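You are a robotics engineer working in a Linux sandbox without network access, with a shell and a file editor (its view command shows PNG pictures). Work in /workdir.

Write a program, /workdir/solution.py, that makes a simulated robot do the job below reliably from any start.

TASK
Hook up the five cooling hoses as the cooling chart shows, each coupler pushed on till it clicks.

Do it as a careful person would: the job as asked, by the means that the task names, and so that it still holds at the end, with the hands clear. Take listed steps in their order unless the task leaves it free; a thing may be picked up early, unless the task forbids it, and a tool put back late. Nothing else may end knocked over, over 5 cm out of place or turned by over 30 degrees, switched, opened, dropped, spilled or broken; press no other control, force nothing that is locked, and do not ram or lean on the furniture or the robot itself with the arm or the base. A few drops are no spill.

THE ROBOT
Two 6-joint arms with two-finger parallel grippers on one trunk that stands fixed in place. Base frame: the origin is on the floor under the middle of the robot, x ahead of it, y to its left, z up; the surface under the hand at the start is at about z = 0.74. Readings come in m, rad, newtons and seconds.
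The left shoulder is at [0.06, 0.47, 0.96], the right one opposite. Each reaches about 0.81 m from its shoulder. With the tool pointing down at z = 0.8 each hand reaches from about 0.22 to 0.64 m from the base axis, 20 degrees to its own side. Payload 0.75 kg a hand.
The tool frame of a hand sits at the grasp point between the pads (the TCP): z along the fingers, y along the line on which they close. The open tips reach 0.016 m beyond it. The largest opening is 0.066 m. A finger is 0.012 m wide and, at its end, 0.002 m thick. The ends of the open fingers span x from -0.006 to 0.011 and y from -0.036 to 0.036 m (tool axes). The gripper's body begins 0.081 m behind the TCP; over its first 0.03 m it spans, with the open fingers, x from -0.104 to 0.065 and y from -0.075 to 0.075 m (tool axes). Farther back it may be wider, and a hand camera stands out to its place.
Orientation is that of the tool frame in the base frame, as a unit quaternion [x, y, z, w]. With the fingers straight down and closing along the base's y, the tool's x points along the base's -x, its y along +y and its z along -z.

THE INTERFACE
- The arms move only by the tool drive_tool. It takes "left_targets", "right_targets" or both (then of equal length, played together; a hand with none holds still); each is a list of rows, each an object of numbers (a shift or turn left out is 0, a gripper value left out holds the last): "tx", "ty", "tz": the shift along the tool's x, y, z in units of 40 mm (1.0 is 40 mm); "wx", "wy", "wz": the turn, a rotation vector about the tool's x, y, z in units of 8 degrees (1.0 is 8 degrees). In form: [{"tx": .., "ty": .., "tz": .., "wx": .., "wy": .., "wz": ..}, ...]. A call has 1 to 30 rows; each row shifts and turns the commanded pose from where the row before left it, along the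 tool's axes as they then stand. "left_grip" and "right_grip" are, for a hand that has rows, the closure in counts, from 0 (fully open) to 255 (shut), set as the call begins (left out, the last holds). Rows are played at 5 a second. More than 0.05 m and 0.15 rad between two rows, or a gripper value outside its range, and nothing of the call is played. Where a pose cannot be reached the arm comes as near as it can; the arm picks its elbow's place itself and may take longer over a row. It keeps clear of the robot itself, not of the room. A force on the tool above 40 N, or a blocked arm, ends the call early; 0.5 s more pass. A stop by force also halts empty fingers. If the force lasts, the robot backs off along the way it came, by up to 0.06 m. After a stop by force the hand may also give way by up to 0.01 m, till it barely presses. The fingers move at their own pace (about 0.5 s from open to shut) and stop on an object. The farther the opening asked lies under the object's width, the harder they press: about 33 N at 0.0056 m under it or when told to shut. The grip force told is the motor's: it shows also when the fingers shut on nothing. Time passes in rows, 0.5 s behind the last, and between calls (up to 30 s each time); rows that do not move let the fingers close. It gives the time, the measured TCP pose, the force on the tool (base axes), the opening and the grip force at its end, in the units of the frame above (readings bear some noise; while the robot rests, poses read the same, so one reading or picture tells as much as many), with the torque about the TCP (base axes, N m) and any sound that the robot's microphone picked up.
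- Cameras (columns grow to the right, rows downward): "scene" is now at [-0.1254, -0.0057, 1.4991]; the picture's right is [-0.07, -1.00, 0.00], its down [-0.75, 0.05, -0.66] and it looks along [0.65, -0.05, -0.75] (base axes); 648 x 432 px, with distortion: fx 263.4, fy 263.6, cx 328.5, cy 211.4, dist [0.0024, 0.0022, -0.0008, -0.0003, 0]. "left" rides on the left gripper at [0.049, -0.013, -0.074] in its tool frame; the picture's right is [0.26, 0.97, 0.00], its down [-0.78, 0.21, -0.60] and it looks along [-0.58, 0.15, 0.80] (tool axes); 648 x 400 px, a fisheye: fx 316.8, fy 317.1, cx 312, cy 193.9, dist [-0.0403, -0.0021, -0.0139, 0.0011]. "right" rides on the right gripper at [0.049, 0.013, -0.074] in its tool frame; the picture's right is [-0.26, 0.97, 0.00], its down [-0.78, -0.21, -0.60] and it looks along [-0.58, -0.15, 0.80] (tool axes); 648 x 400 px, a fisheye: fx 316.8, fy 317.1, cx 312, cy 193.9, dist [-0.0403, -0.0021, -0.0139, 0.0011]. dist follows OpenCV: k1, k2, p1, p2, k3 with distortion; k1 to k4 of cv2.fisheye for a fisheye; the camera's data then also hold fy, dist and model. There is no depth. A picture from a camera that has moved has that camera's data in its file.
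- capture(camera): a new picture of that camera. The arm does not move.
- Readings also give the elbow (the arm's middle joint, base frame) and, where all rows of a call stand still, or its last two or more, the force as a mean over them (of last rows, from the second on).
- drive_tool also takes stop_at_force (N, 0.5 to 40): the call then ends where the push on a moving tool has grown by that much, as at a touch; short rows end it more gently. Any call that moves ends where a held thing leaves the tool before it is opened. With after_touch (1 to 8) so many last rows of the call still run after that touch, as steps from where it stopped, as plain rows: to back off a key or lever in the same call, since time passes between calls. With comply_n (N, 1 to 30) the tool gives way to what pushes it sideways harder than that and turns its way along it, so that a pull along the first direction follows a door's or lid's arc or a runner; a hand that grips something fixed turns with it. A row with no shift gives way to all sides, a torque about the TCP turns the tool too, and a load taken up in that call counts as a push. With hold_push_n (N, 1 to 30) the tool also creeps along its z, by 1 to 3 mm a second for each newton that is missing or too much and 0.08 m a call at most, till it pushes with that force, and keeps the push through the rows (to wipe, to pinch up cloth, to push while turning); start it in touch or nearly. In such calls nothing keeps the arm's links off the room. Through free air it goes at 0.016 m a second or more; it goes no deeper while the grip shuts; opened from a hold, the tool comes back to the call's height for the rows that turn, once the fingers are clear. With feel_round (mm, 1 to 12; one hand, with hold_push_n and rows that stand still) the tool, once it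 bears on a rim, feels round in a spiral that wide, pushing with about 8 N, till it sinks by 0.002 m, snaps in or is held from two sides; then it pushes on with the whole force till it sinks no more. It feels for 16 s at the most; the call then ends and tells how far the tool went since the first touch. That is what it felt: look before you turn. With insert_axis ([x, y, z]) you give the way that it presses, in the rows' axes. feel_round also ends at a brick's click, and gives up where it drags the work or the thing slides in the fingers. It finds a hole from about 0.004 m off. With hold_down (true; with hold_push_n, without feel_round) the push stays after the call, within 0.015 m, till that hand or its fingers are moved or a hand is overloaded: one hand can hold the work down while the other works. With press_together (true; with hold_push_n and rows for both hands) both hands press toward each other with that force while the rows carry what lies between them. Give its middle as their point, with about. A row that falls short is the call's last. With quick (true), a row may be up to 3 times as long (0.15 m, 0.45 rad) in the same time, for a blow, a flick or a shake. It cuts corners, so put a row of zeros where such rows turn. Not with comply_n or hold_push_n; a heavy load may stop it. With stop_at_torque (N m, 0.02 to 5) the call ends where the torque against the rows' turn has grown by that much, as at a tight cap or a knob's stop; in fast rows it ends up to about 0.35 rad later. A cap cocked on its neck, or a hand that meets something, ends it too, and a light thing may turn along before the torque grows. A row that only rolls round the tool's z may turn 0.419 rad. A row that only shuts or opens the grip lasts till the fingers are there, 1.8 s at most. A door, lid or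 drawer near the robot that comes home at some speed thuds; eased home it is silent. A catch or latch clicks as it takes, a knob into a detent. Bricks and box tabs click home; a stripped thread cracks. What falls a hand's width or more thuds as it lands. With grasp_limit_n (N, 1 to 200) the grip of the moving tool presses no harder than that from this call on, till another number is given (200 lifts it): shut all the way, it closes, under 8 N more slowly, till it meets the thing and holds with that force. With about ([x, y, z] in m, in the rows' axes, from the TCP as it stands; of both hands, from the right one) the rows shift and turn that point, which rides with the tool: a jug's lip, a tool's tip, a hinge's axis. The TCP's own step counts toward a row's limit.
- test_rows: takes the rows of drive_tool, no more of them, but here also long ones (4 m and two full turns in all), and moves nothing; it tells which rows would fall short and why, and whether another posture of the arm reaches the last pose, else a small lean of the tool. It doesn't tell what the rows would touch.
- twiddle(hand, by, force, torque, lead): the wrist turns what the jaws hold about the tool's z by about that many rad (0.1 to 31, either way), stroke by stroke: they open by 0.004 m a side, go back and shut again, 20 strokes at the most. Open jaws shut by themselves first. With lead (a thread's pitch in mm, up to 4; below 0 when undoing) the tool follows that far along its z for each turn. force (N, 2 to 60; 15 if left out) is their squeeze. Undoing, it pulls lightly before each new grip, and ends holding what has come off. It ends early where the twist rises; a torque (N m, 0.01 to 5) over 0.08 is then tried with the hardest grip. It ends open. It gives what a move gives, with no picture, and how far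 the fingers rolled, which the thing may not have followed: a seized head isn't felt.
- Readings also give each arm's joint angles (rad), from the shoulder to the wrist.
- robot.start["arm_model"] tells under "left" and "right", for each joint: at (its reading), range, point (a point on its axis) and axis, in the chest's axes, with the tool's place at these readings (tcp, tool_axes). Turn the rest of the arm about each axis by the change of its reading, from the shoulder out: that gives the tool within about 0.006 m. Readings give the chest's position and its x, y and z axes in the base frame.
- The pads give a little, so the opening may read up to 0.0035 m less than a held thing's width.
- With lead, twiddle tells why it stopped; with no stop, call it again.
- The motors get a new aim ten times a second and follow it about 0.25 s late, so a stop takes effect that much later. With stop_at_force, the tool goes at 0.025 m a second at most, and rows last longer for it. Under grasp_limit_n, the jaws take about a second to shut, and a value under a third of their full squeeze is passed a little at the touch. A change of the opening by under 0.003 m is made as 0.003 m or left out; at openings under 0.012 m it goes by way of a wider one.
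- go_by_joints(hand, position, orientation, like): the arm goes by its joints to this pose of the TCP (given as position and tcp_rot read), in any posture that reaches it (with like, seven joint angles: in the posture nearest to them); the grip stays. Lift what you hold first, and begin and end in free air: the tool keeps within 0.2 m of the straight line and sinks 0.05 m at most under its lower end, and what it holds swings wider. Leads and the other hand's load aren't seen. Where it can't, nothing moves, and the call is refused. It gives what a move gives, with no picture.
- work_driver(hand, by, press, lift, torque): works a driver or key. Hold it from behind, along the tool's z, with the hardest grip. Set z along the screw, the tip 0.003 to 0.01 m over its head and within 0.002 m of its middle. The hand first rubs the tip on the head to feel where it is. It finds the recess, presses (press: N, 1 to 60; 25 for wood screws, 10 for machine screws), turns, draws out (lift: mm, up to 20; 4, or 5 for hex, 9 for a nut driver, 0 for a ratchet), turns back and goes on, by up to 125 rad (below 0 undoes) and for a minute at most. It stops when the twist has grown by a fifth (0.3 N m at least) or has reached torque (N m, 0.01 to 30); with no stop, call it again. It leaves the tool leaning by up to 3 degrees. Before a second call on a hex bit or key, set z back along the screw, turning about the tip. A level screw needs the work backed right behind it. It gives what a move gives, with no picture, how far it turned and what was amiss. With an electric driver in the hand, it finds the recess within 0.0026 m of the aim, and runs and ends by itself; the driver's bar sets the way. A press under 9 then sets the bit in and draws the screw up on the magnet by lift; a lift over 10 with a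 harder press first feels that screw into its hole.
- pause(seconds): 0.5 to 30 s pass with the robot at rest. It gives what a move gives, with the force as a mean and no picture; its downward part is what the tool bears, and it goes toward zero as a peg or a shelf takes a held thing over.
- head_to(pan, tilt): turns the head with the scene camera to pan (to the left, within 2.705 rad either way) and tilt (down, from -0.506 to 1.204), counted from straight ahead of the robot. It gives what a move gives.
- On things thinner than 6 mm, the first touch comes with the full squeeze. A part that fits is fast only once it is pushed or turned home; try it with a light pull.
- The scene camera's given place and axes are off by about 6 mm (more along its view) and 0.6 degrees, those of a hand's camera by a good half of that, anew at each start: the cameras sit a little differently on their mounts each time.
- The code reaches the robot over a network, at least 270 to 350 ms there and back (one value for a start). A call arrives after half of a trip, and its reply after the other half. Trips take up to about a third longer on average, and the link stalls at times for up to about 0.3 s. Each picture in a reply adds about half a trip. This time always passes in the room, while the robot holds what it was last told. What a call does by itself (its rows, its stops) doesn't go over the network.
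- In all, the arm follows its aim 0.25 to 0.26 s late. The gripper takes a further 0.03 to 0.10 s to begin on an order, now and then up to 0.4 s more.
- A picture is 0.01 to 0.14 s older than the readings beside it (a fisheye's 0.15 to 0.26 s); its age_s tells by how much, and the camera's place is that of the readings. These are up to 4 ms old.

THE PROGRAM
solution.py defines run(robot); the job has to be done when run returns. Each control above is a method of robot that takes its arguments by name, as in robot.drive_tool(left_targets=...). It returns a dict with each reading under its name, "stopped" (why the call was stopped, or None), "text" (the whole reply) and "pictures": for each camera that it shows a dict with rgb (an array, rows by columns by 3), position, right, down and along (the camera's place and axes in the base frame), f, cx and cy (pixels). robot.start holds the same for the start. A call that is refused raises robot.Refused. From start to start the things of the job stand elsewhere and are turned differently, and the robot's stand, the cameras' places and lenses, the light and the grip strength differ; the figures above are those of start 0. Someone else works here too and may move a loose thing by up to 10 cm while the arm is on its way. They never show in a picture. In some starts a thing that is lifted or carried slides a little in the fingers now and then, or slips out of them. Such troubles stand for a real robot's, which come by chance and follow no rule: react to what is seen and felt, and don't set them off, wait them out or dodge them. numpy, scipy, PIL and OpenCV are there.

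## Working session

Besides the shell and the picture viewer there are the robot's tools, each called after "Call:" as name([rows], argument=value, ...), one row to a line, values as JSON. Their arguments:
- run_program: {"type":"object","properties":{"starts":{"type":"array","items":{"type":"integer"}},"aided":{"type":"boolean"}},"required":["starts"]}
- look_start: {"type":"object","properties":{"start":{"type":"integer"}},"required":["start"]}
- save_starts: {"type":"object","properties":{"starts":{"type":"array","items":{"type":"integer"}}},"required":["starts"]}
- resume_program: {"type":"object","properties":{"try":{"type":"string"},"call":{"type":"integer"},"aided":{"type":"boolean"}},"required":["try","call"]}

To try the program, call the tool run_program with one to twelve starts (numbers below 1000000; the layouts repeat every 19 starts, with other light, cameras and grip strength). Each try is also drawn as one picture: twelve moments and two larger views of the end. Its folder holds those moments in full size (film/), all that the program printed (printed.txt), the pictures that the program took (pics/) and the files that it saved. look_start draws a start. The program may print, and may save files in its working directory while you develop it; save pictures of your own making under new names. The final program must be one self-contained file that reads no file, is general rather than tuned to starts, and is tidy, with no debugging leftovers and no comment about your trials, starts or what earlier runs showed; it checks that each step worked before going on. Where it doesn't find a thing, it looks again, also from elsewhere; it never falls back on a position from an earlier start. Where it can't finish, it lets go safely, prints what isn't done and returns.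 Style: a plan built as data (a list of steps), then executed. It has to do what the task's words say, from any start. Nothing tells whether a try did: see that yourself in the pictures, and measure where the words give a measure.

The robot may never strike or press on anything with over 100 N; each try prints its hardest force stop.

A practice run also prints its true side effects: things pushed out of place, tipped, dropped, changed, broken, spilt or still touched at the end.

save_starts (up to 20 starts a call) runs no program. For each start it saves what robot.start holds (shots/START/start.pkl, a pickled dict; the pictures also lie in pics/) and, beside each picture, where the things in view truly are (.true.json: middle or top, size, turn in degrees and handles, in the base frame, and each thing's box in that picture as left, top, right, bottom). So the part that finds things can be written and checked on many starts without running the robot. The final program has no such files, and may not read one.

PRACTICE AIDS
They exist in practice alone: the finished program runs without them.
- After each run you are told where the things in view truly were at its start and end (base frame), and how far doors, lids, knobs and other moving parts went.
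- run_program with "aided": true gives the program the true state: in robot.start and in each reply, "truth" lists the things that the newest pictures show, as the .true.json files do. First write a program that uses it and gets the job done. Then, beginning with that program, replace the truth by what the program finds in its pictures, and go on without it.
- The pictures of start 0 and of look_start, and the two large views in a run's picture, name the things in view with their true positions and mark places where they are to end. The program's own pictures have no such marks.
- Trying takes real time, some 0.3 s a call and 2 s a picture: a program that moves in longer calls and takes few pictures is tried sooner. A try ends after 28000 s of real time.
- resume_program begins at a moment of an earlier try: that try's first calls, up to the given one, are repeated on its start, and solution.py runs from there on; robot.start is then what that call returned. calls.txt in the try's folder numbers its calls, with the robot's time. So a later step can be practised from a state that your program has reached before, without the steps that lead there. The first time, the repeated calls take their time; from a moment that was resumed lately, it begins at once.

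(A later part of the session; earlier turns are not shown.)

Call:
run_program(starts=[20,21,23,27,28,29,30,32,33,34,36,37], aided=true)

```text
start 20: the program ran to its end; ended at 1913 s after 898 calls; force stops 0; side effects: none; picture: runs/025_start20/film.png
truly, at the start (base frame, m): blue hose middle [0.298, 0.319, 0.746]; blue hose coupler middle [0.393, 0.402, 0.75], turned -74.0 degrees; blue hose coupler middle [0.422, 0.298, 0.75], turned -74.0 degrees; blue hose middle [0.32, 0.047, 0.749]; blue hose coupler middle [0.435, 0.029, 0.75], turned -121.0 degrees; blue hose coupler middle [0.418, -0.015, 0.75], turned -99.0 degrees; black hose middle [0.343, -0.357, 0.746]; black hose coupler middle [0.461, -0.309, 0.75], turned -93.0 degrees; black hose coupler middle [0.454, -0.417, 0.75], turned -93.0 degrees; red hose middle [0.291, 0.137, 0.748]; red hose coupler middle [0.396, 0.215, 0.75], turned -73.0 degrees; red hose coupler middle [0.404, 0.121, 0.752], turned -68.0 degrees; red hose middle [0.295, -0.203, 0.746]; red hose coupler middle [0.392, -0.122, 0.75], turned -75.0 degrees; red hose coupler middle [0.419, -0.226, 0.75], turned -75.0 degrees
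truly, at the end (base frame, m): blue hose middle [0.298, 0.319, 0.746]; blue hose coupler middle [0.393, 0.402, 0.75], turned -75.0 degrees; blue hose coupler middle [0.422, 0.298, 0.75], turned -74.0 degrees; blue hose middle [0.291, 0.322, 0.754]; blue hose coupler middle [0.426, 0.338, 0.75], turned -103.0 degrees; blue hose coupler middle [0.364, 0.217, 0.75], turned -118.0 degrees; black hose middle [0.343, -0.357, 0.746]; black hose coupler middle [0.461, -0.309, 0.75], turned -93.0 degrees; black hose coupler middle [0.454, -0.417, 0.75], turned -93.0 degrees; red hose middle [0.339, -0.204, 0.766]; red hose coupler middle [0.475, -0.275, 0.785], turned 89.0 degrees; red hose coupler middle [0.405, -0.068, 0.75], turned 126.0 degrees; red hose middle [0.364, -0.179, 0.765]; red hose coupler middle [0.476, -0.125, 0.785], turned -90.0 degrees; red hose coupler middle [0.476, -0.225, 0.785], turned -90.0 degrees
aught on something
pick: the left hand was held up
let_go: the left hand was held up
pick: the left hand was held up
pick: the left hand was held up
pick: the coupler slipped or caught on something
pick: the right hand was held up
let_go: the right hand was held up
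pick: the right hand was held up
let_go: the right hand was held up
pick: the right hand was held up
pick: the right hand was held up
let_go: the right hand was held up
lift: the coupler slipped or caught on something
lower: the left hand was held up
lift: the coupler slipped or caught on something
lower: the right hand was held up
pick: the right hand was held up
let_go: the right hand was held up
pick: the right hand was held up
let_go: the right hand was held up
pick: the right hand was held up
let_go: the right hand was held up
lift: the coupler slipped or caught on something
lower: the right hand was held up
pick: the right hand was held up
pick: the right hand was held up
let_go: the right hand was held up
pick: the right hand was held up
let_go: the right hand was held up
pick: the coupler isn't where it lay
pick: the right hand was held up
let_go: the right hand was held up
pick: the coupler isn't where it lay
pick: the right hand was held up
pick: the coupler isn't where it lay
lift: the coupler slipped or caught on something
lower: the right hand was held up
pick: the right hand was held up
let_go: the right hand was held up
pick: the fingers didn't close on the ferrule
pick: the right hand was held up
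let_go: the right hand was held up
lift: the coupler slipped or caught on something
lower: the right hand was held up
lift: the coupler slipped or caught on something
lower: the right hand was held up
let_go: the right hand was held up
lift: the coupler slipped or caught on something
lower: the right hand was held up
lift: the coupler slipped or caught on something
lower: the right hand was held up
let_go: the right hand was held up
lift: the coupler slipped or caught on something
lower: the right hand was held up
lift: the coupler slipped or caught on something
lower: the right hand was held up
let_go: the right hand was held up
lift: the coupler slipped or caught on something
lower: the right hand was held up
plug: the coupler slipped or caught on something
let_go: the right hand was held up
plug: the coupler slipped or caught on something
let_go: the right hand was held up
pick: the coupler slipped or caught on something
hook_up: too many moves went wrong
Not done: A-3, B-1, 2-5, 4-D

start 21: the program ran to its end; ended at 1733 s after 619 calls; force stops 0; side effects: none; picture: runs/025_start21/film.png
truly, at the start (base frame, m): blue hose middle [0.323, 0.318, 0.746]; blue hose coupler middle [0.449, 0.319, 0.75], turned -115.0 degrees; blue hose coupler middle [0.404, 0.221, 0.75], turned -115.0 degrees; blue hose middle [0.327, -0.02, 0.749]; blue hose coupler middle [0.446, -0.014, 0.75], turned -113.0 degrees; blue hose coupler middle [0.427, -0.09, 0.75], turned -102.0 degrees; black hose middle [0.337, -0.364, 0.746]; black hose coupler middle [0.458, -0.33, 0.75], turned -99.0 degrees; black hose coupler middle [0.44, -0.436, 0.75], turned -99.0 degrees; red hose middle [0.358, -0.006, 0.746]; red hose coupler middle [0.466, 0.058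, 0.75], turned -84.0 degrees; red hose coupler middle [0.477, -0.049, 0.75], turned -84.0 degrees; red hose middle [0.378, -0.179, 0.746]; red hose coupler middle [0.504, -0.173, 0.75], turned -113.0 degrees; red hose coupler middle [0.463, -0.272, 0.75], turned -113.0 degrees
truly, at the end (base frame, m): blue hose middle [0.295, 0.369, 0.746]; blue hose coupler middle [0.386, 0.448, 0.75], turned -77.0 degrees; blue hose coupler middle [0.423, 0.355, 0.75], turned -74.0 degrees; blue hose middle [0.412, 0.029, 0.746]; blue hose coupler middle [0.412, -0.091, 0.751], turned 25.0 degrees; blue hose coupler middle [0.464, -0.07, 0.75], turned -1.0 degrees; black hose middle [0.337, -0.364, 0.746]; black hose coupler middle [0.458, -0.33, 0.75], turned -99.0 degrees; black hose coupler middle [0.44, -0.436, 0.75], turned -99.0 degrees; red hose middle [0.327, -0.061, 0.769]; red hose coupler middle [0.399, -0.026, 0.752], turned -91.0 degrees; red hose coupler middle [0.436, 0.01, 0.755], turned -40.0 degrees; red hose middle [0.29, -0.508, 0.746]; red hose coupler middle [0.423, -0.52, 0.75], turned -114.0 degrees; red hose coupler middle [0.368, -0.575, 0.75], turned -95.0 degrees
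pick: the left hand was held up
pick: the left hand was held up
let_go: the left hand was held up
pick: the left hand was held up
let_go: the left hand was held up
pick: the left hand was held up
let_go: the left hand was held up
lift: the coupler slipped or caught on something
lower: the left hand was held up
pick: the right hand was held up
let_go: the right hand was held up
lift: the coupler slipped or caught on something
lower: the right hand was held up
pick: the coupler isn't where it lay
pick: the coupler isn't where it lay
pick: the coupler isn't where it lay
pick: the coupler isn't where it lay
pick: the coupler isn't where it lay
pick: the coupler isn't where it lay
pick: the coupler isn't where it lay
pick: the coupler isn't where it lay
pick: the coupler isn't where it lay
pick: the coupler isn't where it lay
pick: the coupler isn't where it lay
pick: the coupler isn't where it lay
pick: the coupler isn't where it lay
pick: the coupler isn't where it lay
pick: the coupler isn't where it lay
pick: the coupler isn't where it lay
pick: the coupler isn't where it lay
pick: the coupler isn't where it lay
pick: the coupler isn't where it lay
pick: the coupler isn't where it lay
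pick: the coupler isn't where it lay
pick: the coupler isn't where it lay
pick: the coupler isn't where it lay
pick: the coupler isn't where it lay
pick: the coupler isn't where it lay
pick: the coupler isn't where it lay
pick: the coupler isn't where it lay
pick: the coupler isn't where it lay
pick: the coupler isn't where it lay
pick: the coupler isn't where it lay
pick: the coupler isn't where it lay
pick: the coupler isn't where it lay
pick: the coupler isn't where it lay
pick: the coupler isn't where it lay
pick: the coupler isn't where it lay
pick: the coupler isn't where it lay
pick: the coupler isn't where it lay
pick: the coupler isn't where it lay
pick: the coupler isn't where it lay
pick: the coupler isn't where it lay
pick: the coupler isn't where it lay
pick: the coupler isn't where it lay
pick: the coupler isn't where it lay
pick: the coupler isn't where it lay
pick: the coupler isn't where it lay
pick: the coupler isn't where it lay
pick: the coupler isn't where it lay
pick: the coupler isn't where it lay
pick: the coupler isn't where it lay
pick: the coupler isn't where it lay
pick: the coupler isn't where it lay
hook_up: too many moves went wrong
Not done: A-3, B-1, 2-5, 4-D, 6-C

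start 23: the program ran to its end; ended at 2360 s after 1087 calls; force stops 0; side effects: none; picture: runs/025_start23/film.png
truly, at the start (base frame, m): blue hose middle [0.307, 0.284, 0.746]; blue hose coupler middle [0.385, 0.383, 0.75], turned -63.0 degrees; blue hose coupler middle [0.434, 0.287, 0.75], turned -63.0 degrees; blue hose middle [0.293, -0.093, 0.749]; blue hose coupler middle [0.403, -0.033, 0.75], turned -86.0 degrees; blue hose coupler middle [0.411, -0.14, 0.75], turned -87.0 degrees; black hose middle [0.333, -0.359, 0.746]; black hose coupler middle [0.437, -0.287, 0.75], turned -81.0 degrees; black hose coupler middle [0.454, -0.394, 0.75], turned -81.0 degrees; red hose middle [0.304, 0.089, 0.746]; red hose coupler middle [0.389, 0.183, 0.75], turned -67.0 degrees; red hose coupler middle [0.431, 0.083, 0.75], turned -67.0 degrees; red hose middle [0.307, -0.165, 0.746]; red hose coupler middle [0.409, -0.09, 0.75], turned -79.0 degrees; red hose coupler middle [0.429, -0.196, 0.75], turned -79.0 degrees
truly, at the end (base frame, m): blue hose middle [0.35, 0.207, 0.757]; blue hose coupler middle [0.476, 0.274, 0.784], turned -88.0 degrees; blue hose coupler middle [0.439, 0.096, 0.75], turned -115.0 degrees; blue hose middle [0.249, -0.107, 0.749]; blue hose coupler middle [0.371, -0.057, 0.75], turned -85.0 degrees; blue hose coupler middle [0.34, -0.101, 0.752], turned -49.0 degrees; black hose middle [0.333, -0.359, 0.746]; black hose coupler middle [0.437, -0.287, 0.75], turned -81.0 degrees; black hose coupler middle [0.454, -0.394, 0.75], turned -81.0 degrees; red hose middle [0.285, -0.483, 0.746]; red hose coupler middle [0.416, -0.473, 0.75], turned -109.0 degrees; red hose coupler middle [0.369, -0.572,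 0.75], turned -108.0 degrees; red hose middle [0.308, -0.171, 0.746]; red hose coupler middle [0.412, -0.105, 0.75], turned -80.0 degrees; red hose coupler middle [0.429, -0.196, 0.75], turned -79.0 degrees
ething
plug: the coupler slipped or caught on something
let_go: the left hand was held up
lift: the coupler slipped or caught on something
lower: the left hand was held up
lift: the coupler slipped or caught on something
lower: the left hand was held up
lift: the coupler slipped or caught on something
lower: the left hand was held up
pick: the fingers didn't close on the ferrule
pick: the left hand was held up
lift: the coupler slipped or caught on something
lower: the left hand was held up
let_down: the coupler slipped or caught on something
lower: the left hand was held up
plug: the coupler slipped or caught on something
plug: the coupler slipped or caught on something
plug: the coupler slipped or caught on something
let_go: the left hand was held up
plug: the coupler slipped or caught on something
let_go: the left hand was held up
plug: the coupler slipped or caught on something
lower: the left hand was held up
plug: the coupler slipped or caught on something
let_go: the left hand was held up
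plug: the coupler slipped or caught on something
let_go: the left hand was held up
plug: the coupler slipped or caught on something
plug: the coupler slipped or caught on something
let_go: the left hand was held up
plug: the coupler slipped or caught on something
plug: the coupler slipped or caught on something
let_go: the left hand was held up
pick: the coupler slipped or caught on something
plug: the coupler slipped or caught on something
let_go: the left hand was held up
plug: the coupler slipped or caught on something
let_go: the left hand was held up
plug: the coupler slipped or caught on something
let_go: the left hand was held up
plug: the coupler slipped or caught on something
plug: the coupler slipped or caught on something
lower: the left hand was held up
plug: the coupler slipped or caught on something
let_go: the left hand was held up
plug: the coupler slipped or caught on something
plug: the coupler slipped or caught on something
lower: the left hand was held up
plug: the coupler slipped or caught on something
let_go: the left hand was held up
plug: the coupler slipped or caught on something
let_go: the left hand was held up
plug: the coupler slipped or caught on something
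plug: the coupler slipped or caught on something
let_go: the left hand was held up
pick: the coupler slipped or caught on something
plug: the coupler slipped or caught on something
let_go: the left hand was held up
hook_up: too many moves went wrong
Not done: A-3, B-1, 2-5, 4-D, 6-C

start 27: the program ran to its end; ended at 3306 s after 1278 calls; force stops 0; side effects: none; picture: runs/025_start27/film.png
truly, at the start (base frame, m): blue hose middle [0.4, 0.4, 0.746]; blue hose coupler middle [0.516, 0.453, 0.75], turned -91.0 degrees; blue hose coupler middle [0.514, 0.345, 0.75], turned -91.0 degrees; blue hose middle [0.398, 0.052, 0.746]; blue hose coupler middle [0.51, 0.112, 0.75], turned -87.0 degrees; blue hose coupler middle [0.515, 0.004, 0.75], turned -87.0 degrees; black hose middle [0.38, -0.164, 0.746]; black hose coupler middle [0.498, -0.112, 0.75], turned -90.0 degrees; black hose coupler middle [0.491, -0.219, 0.75], turned -91.0 degrees; red hose middle [0.377, 0.231, 0.746]; red hose coupler middle [0.49, 0.288, 0.75], turned -89.0 degrees; red hose coupler middle [0.492, 0.18, 0.75], turned -89.0 degrees; red hose middle [0.372, -0.151, 0.749]; red hose coupler middle [0.453, -0.061, 0.75], turned -69.0 degrees; red hose coupler middle [0.503, -0.155, 0.75], turned -70.0 degrees
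truly, at the end (base frame, m): blue hose middle [0.349, 0.114, 0.75]; blue hose coupler middle [0.445, 0.112, 0.75], turned -126.0 degrees; blue hose coupler middle [0.465, 0.118, 0.765], turned -66.0 degrees; blue hose middle [0.311, 0.6, 0.746]; blue hose coupler middle [0.405, 0.648, 0.75], turned -90.0 degrees; blue hose coupler middle [0.431, 0.623, 0.75], turned -60.0 degrees; black hose middle [0.551, -0.163, 0.8]; black hose coupler middle [0.454, -0.126, 0.756], turned -94.0 degrees; black hose coupler middle [0.483, -0.116, 0.751], turned -147.0 degrees; red hose middle [0.303, -0.331, 0.746]; red hose coupler middle [0.435, -0.3, 0.75], turned -102.0 degrees; red hose coupler middle [0.392, -0.417, 0.75], turned -102.0 degrees; red hose middle [0.355, -0.2, 0.746]; red hose coupler middle [0.436, -0.104, 0.75], turned -62.0 degrees; red hose coupler middle [0.461, -0.17, 0.75], turned -45.0 degrees
ld up
lift: the coupler slipped or caught on something
lower: the left hand was held up
lift: the coupler slipped or caught on something
lower: the left hand was held up
let_down: the coupler slipped or caught on something
lower: the left hand was held up
let_down: the coupler slipped or caught on something
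lower: the left hand was held up
pick: the right hand was held up
lift: the coupler slipped or caught on something
lower: the right hand was held up
pick: the right hand was held up
let_go: the right hand was held up
lift: the coupler slipped or caught on something
lower: the right hand was held up
lift: the coupler slipped or caught on something
lower: the right hand was held up
pick: the right hand was held up
lift: the coupler slipped or caught on something
lower: the right hand was held up
let_down: the coupler slipped or caught on something
lower: the left hand was held up
lift: the coupler slipped or caught on something
lower: the left hand was held up
lift: the coupler slipped or caught on something
lower: the left hand was held up
lift: the coupler slipped or caught on something
lower: the left hand was held up
let_down: the coupler slipped or caught on something
lower: the left hand was held up
lift: the coupler slipped or caught on something
lower: the left hand was held up
lift: the coupler slipped or caught on something
lower: the left hand was held up
plug: the coupler doesn't go onto port 1
lift: the coupler slipped or caught on something
lower: the left hand was held up
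let_down: the coupler slipped or caught on something
lower: the left hand was held up
lift: the coupler slipped or caught on something
lower: the left hand was held up
let_down: the coupler slipped or caught on something
lower: the left hand was held up
let_down: the coupler slipped or caught on something
lower: the left hand was held up
let_down: the coupler slipped or caught on something
lower: the left hand was held up
lift: the coupler slipped or caught on something
lower: the left hand was held up
lift: the coupler slipped or caught on something
lower: the left hand was held up
lift: the coupler slipped or caught on something
lower: the left hand was held up
lift: the coupler slipped or caught on something
lower: the left hand was held up
lift: the coupler slipped or caught on something
lower: the left hand was held up
lift: the coupler slipped or caught on something
lower: the left hand was held up
hook_up: too many moves went wrong
Not done: A-3, B-1, 2-5, 4-D, 6-C

start 28: the program ran to its end; ended at 2208 s after 1024 calls; force stops 0; side effects: none; picture: runs/025_start28/film.png
truly, at the start (base frame, m): blue hose middle [0.364, 0.36, 0.746]; blue hose coupler middle [0.488, 0.384, 0.75], turned -104.0 degrees; blue hose coupler middle [0.462, 0.28, 0.75], turned -104.0 degrees; blue hose middle [0.291, -0.135, 0.749]; blue hose coupler middle [0.409, -0.102, 0.75], turned -100.0 degrees; blue hose coupler middle [0.4, -0.201, 0.75], turned -98.0 degrees; black hose middle [0.306, -0.371, 0.746]; black hose coupler middle [0.431, -0.355, 0.75], turned -108.0 degrees; black hose coupler middle [0.398, -0.457, 0.75], turned -108.0 degrees; red hose middle [0.326, 0.106, 0.746]; red hose coupler middle [0.435, 0.17, 0.75], turned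 -85.0 degrees; red hose coupler middle [0.444, 0.062, 0.75], turned -85.0 degrees; red hose middle [0.274, -0.198, 0.746]; red hose coupler middle [0.392, -0.154, 0.75], turned -95.0 degrees; red hose coupler middle [0.383, -0.262, 0.75], turned -95.0 degrees
truly, at the end (base frame, m): blue hose middle [0.36, 0.381, 0.746]; blue hose coupler middle [0.481, 0.407, 0.75], turned -98.0 degrees; blue hose coupler middle [0.46, 0.373, 0.75], turned -65.0 degrees; blue hose middle [0.305, -0.539, 0.746]; blue hose coupler middle [0.436, -0.534, 0.75], turned -111.0 degrees; blue hose coupler middle [0.385, -0.633, 0.75], turned -112.0 degrees; black hose middle [0.26, -0.098, 0.746]; black hose coupler middle [0.346, -0.031, 0.75], turned -76.0 degrees; black hose coupler middle [0.367, -0.051, 0.75], turned -46.0 degrees; red hose middle [0.365, -0.23, 0.787]; red hose coupler middle [0.476, -0.275, 0.786], turned 81.0 degrees; red hose coupler middle [0.475, -0.175, 0.786], turned -89.0 degrees; red hose middle [0.377, -0.202, 0.762]; red hose coupler middle [0.475, -0.076, 0.784], turned -87.0 degrees; red hose coupler middle [0.475, -0.324, 0.785], turned -92.0 degrees
 slipped or caught on something
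lower: the left hand was held up
let_go: the left hand was held up
pick: the right hand was held up
let_go: the right hand was held up
pick: the fingers didn't close on the ferrule
lift: the coupler slipped or caught on something
lower: the left hand was held up
pick: the right hand was held up
pick: the right hand was held up
let_go: the right hand was held up
pick: the right hand was held up
let_go: the right hand was held up
pick: the right hand was held up
let_go: the right hand was held up
pick: the fingers didn't close on the ferrule
pick: the coupler slipped or caught on something
lift: the coupler slipped or caught on something
lower: the left hand was held up
lift: the coupler slipped or caught on something
lower: the left hand was held up
let_go: the left hand was held up
lift: the coupler slipped or caught on something
lower: the left hand was held up
pick: the fingers didn't close on the ferrule
lift: the coupler slipped or caught on something
lower: the left hand was held up
lift: the coupler slipped or caught on something
lower: the left hand was held up
let_go: the left hand was held up
pick: the right hand was held up
pick: the right hand was held up
pick: the right hand was held up
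lift: the coupler slipped or caught on something
lower: the left hand was held up
pick: the right hand was held up
pick: the right hand was held up
let_down: the coupler slipped or caught on something
lower: the right hand was held up
pick: the right hand was held up
let_go: the right hand was held up
pick: the right hand was held up
let_go: the right hand was held up
pick: the right hand was held up
let_go: the right hand was held up
lift: the coupler slipped or caught on something
lower: the left hand was held up
let_go: the left hand was held up
lift: the coupler slipped or caught on something
lower: the right hand was held up
let_down: the coupler slipped or caught on something
lower: the left hand was held up
pick: the right hand was held up
let_go: the right hand was held up
let_down: the coupler slipped or caught on something
lower: the left hand was held up
lift: the coupler slipped or caught on something
lower: the right hand was held up
pick: the left hand was held up
pick: the left hand was held up
lift: the coupler slipped or caught on something
lower: the right hand was held up
lift: the coupler slipped or caught on something
lower: the right hand was held up
hook_up: too many moves went wrong
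Not done: A-3, B-1, 2-5

start 29: the program ran to its end; ended at 1983 s after 768 calls; force stops 0; side effects: none; picture: runs/025_start29/film.png
truly, at the start (base frame, m): blue hose middle [0.347, 0.234, 0.746]; blue hose coupler middle [0.452, 0.305, 0.75], turned -81.0 degrees; blue hose coupler middle [0.468, 0.198, 0.75], turned -81.0 degrees; blue hose middle [0.399, 0.043, 0.746]; blue hose coupler middle [0.514, 0.096, 0.75], turned -91.0 degrees; blue hose coupler middle [0.512, -0.012, 0.75], turned -91.0 degrees; black hose middle [0.442, -0.319, 0.746]; black hose coupler middle [0.565, -0.289, 0.75], turned -102.0 degrees; black hose coupler middle [0.544, -0.395, 0.75], turned -102.0 degrees; red hose middle [0.273, 0.095, 0.749]; red hose coupler middle [0.369, 0.166, 0.75], turned -83.0 degrees; red hose coupler middle [0.401, 0.069, 0.751], turned -80.0 degrees; red hose middle [0.377, -0.124, 0.746]; red hose coupler middle [0.494, -0.075, 0.75], turned -92.0 degrees; red hose coupler middle [0.489, -0.183, 0.75], turned -92.0 degrees
truly, at the end (base frame, m): blue hose middle [0.347, 0.234, 0.746]; blue hose coupler middle [0.452, 0.305, 0.75], turned -81.0 degrees; blue hose coupler middle [0.468, 0.198, 0.75], turned -81.0 degrees; blue hose middle [0.311, 0.59, 0.746]; blue hose coupler middle [0.445, 0.61, 0.75], turned -101.0 degrees; blue hose coupler middle [0.396, 0.512, 0.75], turned -101.0 degrees; black hose middle [0.292, 0.061, 0.746]; black hose coupler middle [0.399, 0.0, 0.75], turned -138.0 degrees; black hose coupler middle [0.363, -0.015, 0.75], turned -110.0 degrees; red hose middle [0.31, -0.314, 0.746]; red hose coupler middle [0.445, -0.303, 0.75], turned -105.0 degrees; red hose coupler middle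 [0.393, -0.391, 0.75], turned -100.0 degrees; red hose middle [0.311, -0.167, 0.746]; red hose coupler middle [0.375, -0.072, 0.75], turned -58.0 degrees; red hose coupler middle [0.396, -0.095, 0.75], turned -24.0 degrees
caught on something
lower: the right hand was held up
pick: the fingers didn't close on the ferrule
pick: the right hand was held up
let_go: the right hand was held up
pick: the fingers didn't close on the ferrule
pick: the right hand was held up
pick: the right hand was held up
let_go: the right hand was held up
pick: the fingers didn't close on the ferrule
pick: the right hand was held up
let_go: the right hand was held up
pick: the right hand was held up
let_go: the right hand was held up
pick: the fingers didn't close on the ferrule
pick: the left hand was held up
let_go: the left hand was held up
pick: the left hand was held up
pick: the left hand was held up
let_go: the left hand was held up
let_down: the coupler slipped or caught on something
lower: the left hand was held up
lift: the coupler slipped or caught on something
lower: the right hand was held up
lift: the coupler slipped or caught on something
lower: the right hand was held up
pick: the right hand was held up
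pick: the right hand was held up
pick: the fingers didn't close on the ferrule
pick: the coupler isn't where it lay
pick: the coupler isn't where it lay
pick: the coupler isn't where it lay
lift: the coupler slipped or caught on something
lower: the right hand was held up
lift: the coupler slipped or caught on something
lower: the right hand was held up
pick: the right hand was held up
pick: the coupler isn't where it lay
lift: the coupler slipped or caught on something
lower: the right hand was held up
pick: the fingers didn't close on the ferrule
pick: the left hand was held up
let_go: the left hand was held up
pick: the fingers didn't close on the ferrule
pick: the left hand was held up
let_go: the left hand was held up
pick: the left hand was held up
let_go: the left hand was held up
pick: the left hand was held up
let_go: the left hand was held up
pick: the left hand was held up
pick: the left hand was held up
let_go: the left hand was held up
pick: the left hand was held up
pick: the left hand was held up
let_go: the left hand was held up
pick: the left hand was held up
let_go: the left hand was held up
pick: the left hand was held up
let_go: the left hand was held up
lift: the coupler slipped or caught on something
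lower: the left hand was held up
lift: the coupler slipped or caught on something
lower: the left hand was held up
lift: the coupler slipped or caught on something
lower: the left hand was held up
hook_up: too many moves went wrong
Not done: A-3, B-1, 2-5, 4-D, 6-C

start 30: the program ran to its end; ended at 2405 s after 925 calls; force stops 0; side effects: none; picture: runs/025_start30/film.png
truly, at the start (base frame, m): blue hose middle [0.326, 0.356, 0.746]; blue hose coupler middle [0.425, 0.434, 0.75], turned -77.0 degrees; blue hose coupler middle [0.449, 0.329, 0.75], turned -77.0 degrees; blue hose middle [0.339, 0.056, 0.746]; blue hose coupler middle [0.456, 0.103, 0.75], turned -93.0 degrees; blue hose coupler middle [0.45, -0.004, 0.75], turned -93.0 degrees; black hose middle [0.349, -0.322, 0.746]; black hose coupler middle [0.439, -0.233, 0.75], turned -71.0 degrees; black hose coupler middle [0.474, -0.336, 0.75], turned -71.0 degrees; red hose middle [0.36, 0.184, 0.746]; red hose coupler middle [0.466, 0.253, 0.75], turned -82.0 degrees; red hose coupler middle [0.481, 0.147, 0.75], turned -82.0 degrees; red hose middle [0.305, -0.073, 0.746]; red hose coupler middle [0.43, -0.054, 0.75], turned -106.0 degrees; red hose coupler middle [0.4, -0.157, 0.75], turned -106.0 degrees
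truly, at the end (base frame, m): blue hose middle [0.326, 0.356, 0.746]; blue hose coupler middle [0.425, 0.434, 0.75], turned -77.0 degrees; blue hose coupler middle [0.449, 0.329, 0.75], turned -77.0 degrees; blue hose middle [0.305, 0.528, 0.746]; blue hose coupler middle [0.383, 0.616, 0.75], turned -70.0 degrees; blue hose coupler middle [0.439, 0.525, 0.75], turned -72.0 degrees; black hose middle [0.347, -0.041, 0.752]; black hose coupler middle [0.451, -0.003, 0.751], turned -94.0 degrees; black hose coupler middle [0.401, 0.042, 0.75], turned -16.0 degrees; red hose middle [0.302, -0.195, 0.746]; red hose coupler middle [0.438, -0.199, 0.75], turned -110.0 degrees; red hose coupler middle [0.379, -0.269, 0.75], turned -99.0 degrees; red hose middle [0.297, -0.508, 0.746]; red hose coupler middle [0.362, -0.409, 0.75], turned -66.0 degrees; red hose coupler middle [0.436, -0.508, 0.75], turned -71.0 degrees
up
pick: the right hand was held up
lift: the coupler slipped or caught on something
lower: the right hand was held up
let_go: the right hand was held up
lift: the coupler slipped or caught on something
lower: the right hand was held up
pick: the right hand was held up
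pick: the right hand was held up
let_go: the right hand was held up
pick: the right hand was held up
plug: the coupler doesn't go onto port C
let_down: the coupler slipped or caught on something
lower: the right hand was held up
let_go: the right hand was held up
lift: the coupler slipped or caught on something
lower: the right hand was held up
lift: the coupler slipped or caught on something
lower: the right hand was held up
pick: the coupler has moved
pick: the coupler has moved
let_down: the right hand was held up
pick: the left hand was held up
pick: the left hand was held up
pick: the left hand was held up
let_down: the coupler slipped or caught on something
lower: the left hand was held up
pick: the left hand was held up
let_go: the left hand was held up
pick: the left hand was held up
let_go: the left hand was held up
pick: the left hand was held up
let_go: the left hand was held up
let_down: the coupler slipped or caught on something
lower: the left hand was held up
lift: the coupler slipped or caught on something
lower: the left hand was held up
lift: the coupler slipped or caught on something
let_down: the coupler slipped or caught on something
lower: the left hand was held up
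let_down: the coupler slipped or caught on something
lower: the left hand was held up
pick: the left hand was held up
pick: the left hand was held up
pick: the left hand was held up
pick: the left hand was held up
pick: the left hand was held up
pick: the left hand was held up
pick: the left hand was held up
lift: the coupler slipped or caught on something
lower: the left hand was held up
pick: the left hand was held up
lift: the coupler slipped or caught on something
lower: the left hand was held up
pick: the coupler isn't where it lay
pick: the left hand was held up
pick: the left hand was held up
pick: the left hand was held up
pick: the left hand was held up
let_down: the coupler slipped or caught on something
lower: the left hand was held up
let_go: the left hand was held up
pick: the left hand was held up
let_go: the left hand was held up
pick: the left hand was held up
let_go: the left hand was held up
pick: the left hand was held up
hook_up: too many moves went wrong
Not done: A-3, B-1, 2-5, 4-D, 6-C

start 32: the program ran to its end; ended at 2120 s after 1061 calls; force stops 0; side effects: none; picture: runs/025_start32/film.png
truly, at the start (base frame, m): blue hose middle [0.292, 0.438, 0.746]; blue hose coupler middle [0.418, 0.451, 0.75], turned -110.0 degrees; blue hose coupler middle [0.381, 0.349, 0.75], turned -110.0 degrees; blue hose middle [0.311, 0.11, 0.746]; blue hose coupler middle [0.431, 0.149, 0.75], turned -97.0 degrees; blue hose coupler middle [0.417, 0.042, 0.75], turned -97.0 degrees; black hose middle [0.389, -0.214, 0.751]; black hose coupler middle [0.508, -0.234, 0.751], turned -123.0 degrees; black hose coupler middle [0.474, -0.296, 0.75], turned -109.0 degrees; red hose middle [0.27, 0.181, 0.749]; red hose coupler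 middle [0.391, 0.2, 0.75], turned -106.0 degrees; red hose coupler middle [0.372, 0.109, 0.75], turned -101.0 degrees; red hose middle [0.382, -0.147, 0.746]; red hose coupler middle [0.457, -0.044, 0.75], turned -62.0 degrees; red hose coupler middle [0.507, -0.14, 0.75], turned -62.0 degrees
truly, at the end (base frame, m): blue hose middle [0.292, 0.438, 0.746]; blue hose coupler middle [0.418, 0.451, 0.75], turned -110.0 degrees; blue hose coupler middle [0.381, 0.349, 0.75], turned -110.0 degrees; blue hose middle [0.413, 0.276, 0.769]; blue hose coupler middle [0.526, 0.325, 0.785], turned -91.0 degrees; blue hose coupler middle [0.525, 0.225, 0.786], turned -90.0 degrees; black hose middle [0.398, 0.121, 0.76]; black hose coupler middle [0.489, 0.018, 0.75], turned 68.0 degrees; black hose coupler middle [0.525, 0.175, 0.785], turned 90.0 degrees; red hose middle [0.297, 0.586, 0.746]; red hose coupler middle [0.381, 0.674, 0.75], turned -72.0 degrees; red hose coupler middle [0.429, 0.57, 0.75], turned -75.0 degrees; red hose middle [0.292, -0.363, 0.746]; red hose coupler middle [0.429, -0.37, 0.75], turned -113.0 degrees; red hose coupler middle [0.36, -0.456, 0.75], turned -111.0 degrees
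eld up
pick: the left hand was held up
pick: the left hand was held up
lift: the coupler slipped or caught on something
lower: the left hand was held up
lift: the coupler slipped or caught on something
lower: the left hand was held up
lift: the coupler slipped or caught on something
lower: the left hand was held up
lift: the coupler slipped or caught on something
lower: the left hand was held up
lift: the coupler slipped or caught on something
lower: the left hand was held up
pick: the left hand was held up
plug: the coupler slipped or caught on something
lower: the left hand was held up
plug: the coupler slipped or caught on something
let_go: the left hand was held up
pick: the left hand was held up
let_go: the left hand was held up
plug: the coupler slipped or caught on something
let_go: the left hand was held up
plug: the coupler slipped or caught on something
let_go: the left hand was held up
pick: the left hand was held up
let_go: the left hand was held up
plug: the coupler slipped or caught on something
lower: the left hand was held up
plug: the coupler slipped or caught on something
pick: the left hand was held up
let_go: the left hand was held up
pick: the left hand was held up
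let_go: the left hand was held up
plug: the coupler slipped or caught on something
put_down: the coupler slipped or caught on something
lower: the left hand was held up
plug: the coupler slipped or caught on something
lower: the right hand was held up
plug: the coupler slipped or caught on something
put_down: the coupler slipped or caught on something
let_go: the left hand was held up
plug: the coupler slipped or caught on something
lower: the right hand was held up
let_go: the right hand was held up
pick: the left hand was held up
let_go: the left hand was held up
pick: the left hand was held up
let_go: the left hand was held up
pick: the left hand was held up
let_go: the left hand was held up
pick: the left hand was held up
let_go: the left hand was held up
pick: the right hand was held up
plug: the coupler slipped or caught on something
lower: the right hand was held up
pick: the coupler slipped or caught on something
pick: the left hand was held up
let_go: the left hand was held up
pick: the left hand was held up
let_go: the left hand was held up
pick: the left hand was held up
pick: the left hand was held up
let_go: the left hand was held up
pick: the left hand was held up
let_go: the left hand was held up
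hook_up: too many moves went wrong
Not done: A-3, 2-5, 4-D, 6-C

start 33: the program ran to its end; ended at 2826 s after 1094 calls; force stops 0; side effects: none; picture: runs/025_start33/film.png
truly, at the start (base frame, m): blue hose middle [0.373, 0.421, 0.746]; blue hose coupler middle [0.5, 0.418, 0.75], turned -117.0 degrees; blue hose coupler middle [0.451, 0.322, 0.75], turned -117.0 degrees; blue hose middle [0.356, 0.048, 0.746]; blue hose coupler middle [0.469, 0.105, 0.75], turned -89.0 degrees; blue hose coupler middle [0.472, -0.004, 0.75], turned -89.0 degrees; black hose middle [0.367, -0.308, 0.746]; black hose coupler middle [0.468, -0.233, 0.75], turned -79.0 degrees; black hose coupler middle [0.489, -0.339, 0.75], turned -79.0 degrees; red hose middle [0.332, 0.205, 0.746]; red hose coupler middle [0.44, 0.27, 0.75], turned -84.0 degrees; red hose coupler middle [0.451, 0.163, 0.75], turned -84.0 degrees; red hose middle [0.365, -0.114, 0.746]; red hose coupler middle [0.485, -0.075, 0.75], turned -98.0 degrees; red hose coupler middle [0.471, -0.182, 0.75], turned -98.0 degrees
truly, at the end (base frame, m): blue hose middle [0.373, 0.421, 0.746]; blue hose coupler middle [0.5, 0.418, 0.75], turned -117.0 degrees; blue hose coupler middle [0.451, 0.322, 0.75], turned -117.0 degrees; blue hose middle [0.291, 0.588, 0.746]; blue hose coupler middle [0.426, 0.595, 0.75], turned -106.0 degrees; blue hose coupler middle [0.371, 0.506, 0.75], turned -103.0 degrees; black hose middle [0.312, -0.107, 0.746]; black hose coupler middle [0.437, -0.061, 0.75], turned -88.0 degrees; black hose coupler middle [0.409, -0.126, 0.75], turned -64.0 degrees; red hose middle [0.318, -0.548, 0.745]; red hose coupler middle [0.435, -0.515, 0.75], turned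 -95.0 degrees; red hose coupler middle [0.425, -0.565, 0.75], turned -70.0 degrees; red hose middle [0.353, -0.208, 0.753]; red hose coupler middle [0.455, -0.139, 0.758], turned -73.0 degrees; red hose coupler middle [0.425, -0.152, 0.75], turned -25.0 degrees
something
lower: the right hand was held up
lift: the coupler slipped or caught on something
lower: the right hand was held up
let_down: the coupler slipped or caught on something
lower: the right hand was held up
lift: the coupler slipped or caught on something
lower: the right hand was held up
let_down: the coupler slipped or caught on something
lower: the right hand was held up
lift: the coupler slipped or caught on something
lower: the right hand was held up
lift: the coupler slipped or caught on something
lower: the right hand was held up
let_down: the coupler slipped or caught on something
lower: the right hand was held up
lift: the coupler slipped or caught on something
lower: the right hand was held up
let_down: the coupler slipped or caught on something
lower: the right hand was held up
lift: the coupler slipped or caught on something
let_down: the coupler slipped or caught on something
lower: the right hand was held up
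lift: the coupler slipped or caught on something
lower: the right hand was held up
let_down: the coupler slipped or caught on something
lower: the right hand was held up
lift: the coupler slipped or caught on something
lower: the right hand was held up
lift: the coupler slipped or caught on something
lower: the right hand was held up
let_down: the coupler slipped or caught on something
lower: the right hand was held up
pick: the coupler slipped or caught on something
lift: the coupler slipped or caught on something
lower: the right hand was held up
lift: the coupler slipped or caught on something
lower: the right hand was held up
let_down: the coupler slipped or caught on something
lower: the right hand was held up
lift: the coupler slipped or caught on something
lower: the right hand was held up
let_down: the coupler slipped or caught on something
lower: the right hand was held up
lift: the coupler slipped or caught on something
lower: the right hand was held up
let_down: the coupler slipped or caught on something
lower: the right hand was held up
lift: the coupler slipped or caught on something
lower: the right hand was held up
lift: the coupler slipped or caught on something
lower: the right hand was held up
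let_down: the coupler slipped or caught on something
lower: the right hand was held up
lift: the coupler slipped or caught on something
lower: the right hand was held up
let_down: the coupler slipped or caught on something
lower: the right hand was held up
hook_up: too many moves went wrong
Not done: A-3, B-1, 2-5, 4-D, 6-C

start 34: the program ran to its end; ended at 2270 s after 891 calls; force stops 2, the hardest at 40 N; side effects: none; picture: runs/025_start34/film.png
truly, at the start (base frame, m): blue hose middle [0.344, 0.247, 0.746]; blue hose coupler middle [0.456, 0.306, 0.75], turned -88.0 degrees; blue hose coupler middle [0.46, 0.198, 0.75], turned -88.0 degrees; blue hose middle [0.315, -0.129, 0.746]; blue hose coupler middle [0.409, -0.045, 0.75], turned -74.0 degrees; blue hose coupler middle [0.44, -0.149, 0.75], turned -74.0 degrees; black hose middle [0.299, -0.293, 0.746]; black hose coupler middle [0.414, -0.242, 0.75], turned -91.0 degrees; black hose coupler middle [0.412, -0.35, 0.75], turned -91.0 degrees; red hose middle [0.379, 0.04, 0.746]; red hose coupler middle [0.499, 0.08, 0.75], turned -97.0 degrees; red hose coupler middle [0.486, -0.027, 0.75], turned -97.0 degrees; red hose middle [0.385, -0.292, 0.777]; red hose coupler middle [0.502, -0.26, 0.75], turned -104.0 degrees; red hose coupler middle [0.476, -0.365, 0.75], turned -103.0 degrees
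truly, at the end (base frame, m): blue hose middle [0.344, 0.247, 0.746]; blue hose coupler middle [0.456, 0.306, 0.75], turned -88.0 degrees; blue hose coupler middle [0.46, 0.198, 0.75], turned -88.0 degrees; blue hose middle [0.293, -0.571, 0.746]; blue hose coupler middle [0.43, -0.576, 0.75], turned -111.0 degrees; blue hose coupler middle [0.363, -0.661, 0.75], turned -108.0 degrees; black hose middle [0.346, -0.159, 0.747]; black hose coupler middle [0.443, -0.095, 0.75], turned -87.0 degrees; black hose coupler middle [0.458, -0.146, 0.75], turned -55.0 degrees; red hose middle [0.345, 0.036, 0.745]; red hose coupler middle [0.448, 0.049, 0.75], turned -106.0 degrees; red hose coupler middle [0.467, 0.023, 0.75], turned -81.0 degrees; red hose middle [0.307, -0.322, 0.75]; red hose coupler middle [0.388, -0.221, 0.751], turned -69.0 degrees; red hose coupler middle [0.43, -0.342, 0.751], turned -75.0 degrees
er isn't where it lay
pick: the coupler isn't where it lay
pick: the coupler isn't where it lay
pick: the coupler isn't where it lay
pick: the coupler isn't where it lay
pick: the coupler isn't where it lay
lift: the coupler slipped or caught on something
lower: the right hand was held up
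lift: the coupler slipped or caught on something
lower: the right hand was held up
lift: the coupler slipped or caught on something
lower: the right hand was held up
lift: the coupler slipped or caught on something
lower: the right hand was held up
lift: the coupler slipped or caught on something
lower: the right hand was held up
lift: the coupler slipped or caught on something
lower: the right hand was held up
lift: the coupler slipped or caught on something
lower: the right hand was held up
let_down: the coupler slipped or caught on something
lower: the right hand was held up
lift: the coupler slipped or caught on something
lower: the right hand was held up
lift: the coupler slipped or caught on something
lower: the right hand was held up
lift: the coupler slipped or caught on something
lower: the right hand was held up
lift: the coupler slipped or caught on something
lower: the right hand was held up
lift: the coupler slipped or caught on something
lower: the right hand was held up
lift: the coupler slipped or caught on something
lower: the right hand was held up
lift: the coupler slipped or caught on something
lower: the right hand was held up
lift: the coupler slipped or caught on something
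lower: the right hand was held up
lift: the coupler slipped or caught on something
lower: the right hand was held up
lift: the coupler slipped or caught on something
lower: the right hand was held up
plug: the coupler slipped or caught on something
lower: the right hand was held up
lift: the coupler slipped or caught on something
lower: the right hand was held up
pick: the right hand was held up
let_go: the right hand was held up
pick: the right hand was held up
let_go: the right hand was held up
pick: the right hand was held up
let_go: the right hand was held up
lift: the coupler slipped or caught on something
lower: the right hand was held up
pick: the right hand was held up
lift: the coupler slipped or caught on something
lower: the right hand was held up
pick: the coupler isn't where it lay
pick: the coupler isn't where it lay
lift: the coupler slipped or caught on something
lower: the right hand was held up
hook_up: too many moves went wrong
Not done: A-3, B-1, 2-5, 4-D, 6-C

start 36: the program ran to its end; ended at 2381 s after 1064 calls; force stops 0; side effects: none; picture: runs/025_start36/film.png
truly, at the start (base frame, m): blue hose middle [0.385, 0.279, 0.746]; blue hose coupler middle [0.508, 0.308, 0.75], turned -102.0 degrees; blue hose coupler middle [0.486, 0.203, 0.75], turned -102.0 degrees; blue hose middle [0.38, -0.157, 0.746]; blue hose coupler middle [0.459, -0.057, 0.75], turned -63.0 degrees; blue hose coupler middle [0.506, -0.154, 0.75], turned -64.0 degrees; black hose middle [0.307, -0.414, 0.746]; black hose coupler middle [0.425, -0.369, 0.75], turned -94.0 degrees; black hose coupler middle [0.417, -0.477, 0.75], turned -94.0 degrees; red hose middle [0.299, 0.069, 0.746]; red hose coupler middle [0.42, 0.104, 0.75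], turned -99.0 degrees; red hose coupler middle [0.403, -0.003, 0.75], turned -99.0 degrees; red hose middle [0.28, -0.191, 0.749]; red hose coupler middle [0.398, -0.138, 0.751], turned -88.0 degrees; red hose coupler middle [0.391, -0.239, 0.75], turned -87.0 degrees
truly, at the end (base frame, m): blue hose middle [0.385, 0.279, 0.746]; blue hose coupler middle [0.508, 0.308, 0.75], turned -102.0 degrees; blue hose coupler middle [0.486, 0.203, 0.75], turned -102.0 degrees; blue hose middle [0.303, -0.629, 0.746]; blue hose coupler middle [0.402, -0.552, 0.75], turned -77.0 degrees; blue hose coupler middle [0.427, -0.659, 0.75], turned -78.0 degrees; black hose middle [0.455, -0.082, 0.749]; black hose coupler middle [0.479, 0.015, 0.75], turned -43.0 degrees; black hose coupler middle [0.442, 0.021, 0.753], turned 32.0 degrees; red hose middle [0.293, 0.078, 0.746]; red hose coupler middle [0.42, 0.104, 0.75], turned -99.0 degrees; red hose coupler middle [0.391, 0.022, 0.75], turned -89.0 degrees; red hose middle [0.414, -0.276, 0.765]; red hose coupler middle [0.526, -0.225, 0.785], turned -90.0 degrees; red hose coupler middle [0.526, -0.325, 0.785], turned -89.0 degrees
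d up
lift: the coupler slipped or caught on something
lower: the right hand was held up
lift: the coupler slipped or caught on something
lower: the right hand was held up
lift: the coupler slipped or caught on something
lower: the right hand was held up
lift: the coupler slipped or caught on something
lower: the right hand was held up
lift: the coupler slipped or caught on something
lower: the right hand was held up
pick: the fingers didn't close on the ferrule
pick: the right hand was held up
pick: the right hand was held up
pick: the right hand was held up
let_down: the coupler slipped or caught on something
lower: the right hand was held up
lift: the coupler slipped or caught on something
lower: the right hand was held up
lift: the coupler slipped or caught on something
lower: the right hand was held up
lift: the coupler slipped or caught on something
lower: the right hand was held up
lift: the coupler slipped or caught on something
lower: the right hand was held up
let_down: the coupler slipped or caught on something
lower: the right hand was held up
lift: the coupler slipped or caught on something
lower: the right hand was held up
lift: the coupler slipped or caught on something
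lower: the right hand was held up
let_down: the coupler slipped or caught on something
lower: the right hand was held up
lift: the coupler slipped or caught on something
lower: the right hand was held up
lift: the coupler slipped or caught on something
lower: the right hand was held up
let_down: the coupler slipped or caught on something
lower: the right hand was held up
lift: the coupler slipped or caught on something
lower: the right hand was held up
lift: the coupler slipped or caught on something
lower: the right hand was held up
lift: the coupler slipped or caught on something
lower: the right hand was held up
lift: the coupler slipped or caught on something
lower: the right hand was held up
lift: the coupler slipped or caught on something
lower: the right hand was held up
lift: the coupler slipped or caught on something
lower: the right hand was held up
let_down: the coupler slipped or caught on something
lower: the right hand was held up
pick: the fingers didn't close on the ferrule
pick: the fingers didn't close on the ferrule
pick: the fingers didn't close on the ferrule
pick: the right hand was held up
let_go: the right hand was held up
pick: the right hand was held up
let_go: the right hand was held up
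hook_up: too many moves went wrong
Not done: A-3, B-1, 2-5, 4-D

start 37: the program ran to its end; ended at 2654 s after 984 calls; force stops 0; side effects: none; picture: runs/025_start37/film.png
truly, at the start (base frame, m): blue hose middle [0.289, 0.358, 0.746]; blue hose coupler middle [0.416, 0.363, 0.75], turned -113.0 degrees; blue hose coupler middle [0.373, 0.263, 0.75], turned -113.0 degrees; blue hose middle [0.306, -0.082, 0.746]; blue hose coupler middle [0.429, -0.035, 0.75], turned -92.0 degrees; blue hose coupler middle [0.411, -0.143, 0.75], turned -90.0 degrees; black hose middle [0.288, -0.342, 0.746]; black hose coupler middle [0.389, -0.267, 0.75], turned -79.0 degrees; black hose coupler middle [0.411, -0.373, 0.75], turned -79.0 degrees; red hose middle [0.305, 0.082, 0.746]; red hose coupler middle [0.385, 0.18, 0.75], turned -65.0 degrees; red hose coupler middle [0.431, 0.082, 0.75], turned -65.0 degrees; red hose middle [0.294, -0.064, 0.749]; red hose coupler middle [0.395, 0.004, 0.75], turned -81.0 degrees; red hose coupler middle [0.416, -0.084, 0.75], turned -75.0 degrees
truly, at the end (base frame, m): blue hose middle [0.291, 0.479, 0.746]; blue hose coupler middle [0.374, 0.554, 0.75], turned -81.0 degrees; blue hose coupler middle [0.426, 0.47, 0.75], turned -75.0 degrees; blue hose middle [0.347, -0.463, 0.755]; blue hose coupler middle [0.429, -0.412, 0.75], turned -86.0 degrees; blue hose coupler middle [0.443, -0.393, 0.764], turned -32.0 degrees; black hose middle [0.293, 0.054, 0.746]; black hose coupler middle [0.4, 0.001, 0.75], turned -136.0 degrees; black hose coupler middle [0.373, -0.015, 0.75], turned -106.0 degrees; red hose middle [0.284, -0.332, 0.746]; red hose coupler middle [0.364, -0.245, 0.75],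 turned -73.0 degrees; red hose coupler middle [0.42, -0.345, 0.75], turned -77.0 degrees; red hose middle [0.291, -0.482, 0.746]; red hose coupler middle [0.421, -0.474, 0.75], turned -108.0 degrees; red hose coupler middle [0.378, -0.563, 0.75], turned -105.0 degrees
right hand was held up
lift: the coupler slipped or caught on something
lower: the right hand was held up
let_go: the right hand was held up
pick: the right hand was held up
let_go: the right hand was held up
pick: the right hand was held up
let_go: the right hand was held up
pick: the right hand was held up
let_go: the right hand was held up
lift: the coupler slipped or caught on something
lower: the right hand was held up
lift: the coupler slipped or caught on something
lower: the right hand was held up
let_go: the right hand was held up
lift: the coupler slipped or caught on something
lower: the right hand was held up
lift: the coupler slipped or caught on something
lower: the right hand was held up
lift: the coupler slipped or caught on something
lower: the right hand was held up
let_go: the right hand was held up
lift: the coupler slipped or caught on something
lower: the right hand was held up
lift: the coupler slipped or caught on something
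lower: the right hand was held up
lift: the coupler slipped or caught on something
lower: the left hand was held up
lift: the coupler slipped or caught on something
lower: the left hand was held up
lift: the coupler slipped or caught on something
lower: the left hand was held up
let_down: the coupler slipped or caught on something
lower: the left hand was held up
pick: the right hand was held up
lift: the coupler slipped or caught on something
lower: the right hand was held up
lift: the coupler slipped or caught on something
lower: the right hand was held up
let_go: the right hand was held up
lift: the coupler slipped or caught on something
lower: the right hand was held up
let_go: the right hand was held up
lift: the coupler slipped or caught on something
lower: the right hand was held up
let_go: the right hand was held up
let_down: the coupler slipped or caught on something
lower: the right hand was held up
let_go: the right hand was held up
lift: the coupler slipped or caught on something
lower: the left hand was held up
lift: the coupler slipped or caught on something
lower: the left hand was held up
lift: the coupler slipped or caught on something
lower: the left hand was held up
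lift: the coupler slipped or caught on something
lower: the left hand was held up
let_go: the left hand was held up
lift: the coupler slipped or caught on something
lower: the left hand was held up
let_go: the left hand was held up
pick: the right hand was held up
hook_up: too many moves went wrong
Not done: A-3, B-1, 2-5, 4-D, 6-C
```

```bash
cd /workdir; head -30 runs/025_start20/aim.txt | tr '\n' ';'; echo; grep -B3 -A3 -m2 OFFAIM runs/025_start20/dbg.txt | cut -c1-160; python3 - <<'EOF'
import numpy as np,glob
A=np.vstack([np.loadtxt(f) for f in glob.glob('/workdir/runs/025_start*/aim.txt')])
for lo,hi in ((0,12),(12,18),(18,25),(25,30),(30,35),(35,45)):
    m=(A[:,3]>=lo)&(A[:,3]<hi)
    if m.any(): print(lo,hi,m.sum(),'d',np.percentile(A[m,1],[50,90,99,100]).round(),'o',np.percentile(A[m,2],[50,90,100]).round(),'d/o',np.percentile(A[m,1]/A[m,2],[50,90,99,100]).round(2))
EOF
```

```text
6 7.7 10.0 7.4;8 7.6 8.7 5.5;9 3.7 3.3 4.0;11 4.1 21.8 4.9;14 6.8 9.4 5.5;16 3.6 8.9 1.4;17 3.6 4.3 4.0;19 3.3 21.1 4.5;22 3.4 5.1 3.5;24 17.9 13.4 12.9;26 17.5 13.6 13.2;27 18.7 14.6 12.1;28 7.8 13.3 8.3;29 2.7 31.9 6.1;30 22.6 19.3 14.4;31 4.0 42.1 13.7;33 30.3 18.6 26.8;34 38.6 34.2 6.6;35 54.3 60.1 13.4;36 19.7 12.2 6.6;39 3.2 6.2 3.6;41 19.1 12.8 13.3;43 9.5 1.9 10.2;44 8.7 10.3 18.1;45 6.9 10.2 13.9;46 13.8 12.7 5.3;47 3.2 29.0 5.9;48 4.7 25.3 3.9;49 5.6 28.6 5.2;50 2.3 30.0 5.7;
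[29 60s p8]     move [-0.8, 0.2, -2.3] [0.1, 0.2, -0.0] 0.011 [0.2, 0.2, 1.2]
[29 60s p8] picked gap 0.011
[29 60s p8]   lift
[30 66s p8] OFFAIM 23 19
[30 66s p8] TROUBLE in move the coupler slipped or caught on something
[30 66s p8] TROUBLE in lift the coupler slipped or caught on something
[30 66s p8]   release
[31 67s p8]     grip 255 0.011
[33 77s p8] OFFAIM 30 19
[33 77s p8] TROUBLE in move the left hand was held up
[34 79s p8] OFFAIM 39 34
[34 79s p8]     grip 148 0.0277
0 12 5897 d [ 8. 19. 36. 48.] o [14. 33. 56.] d/o [ 0.6   1.24  2.4  19.4 ]
12 18 1957 d [18. 35. 47. 57.] o [17. 41. 61.] d/o [1.06 1.68 2.21 6.44]
18 25 196 d [22. 44. 48. 52.] o [23. 44. 72.] d/o [0.88 1.98 2.66 6.2 ]
25 30 50 d [22. 44. 54. 54.] o [35. 51. 68.] d/o [0.56 1.87 2.73 2.78]
30 35 10 d [25. 46. 48. 48.] o [42. 56. 60.] d/o [0.49 2.31 2.35 2.36]
35 45 2 d [21. 25. 25. 25.] o [60. 69. 71.] d/o [0.38 0.49 0.51 0.52]
```

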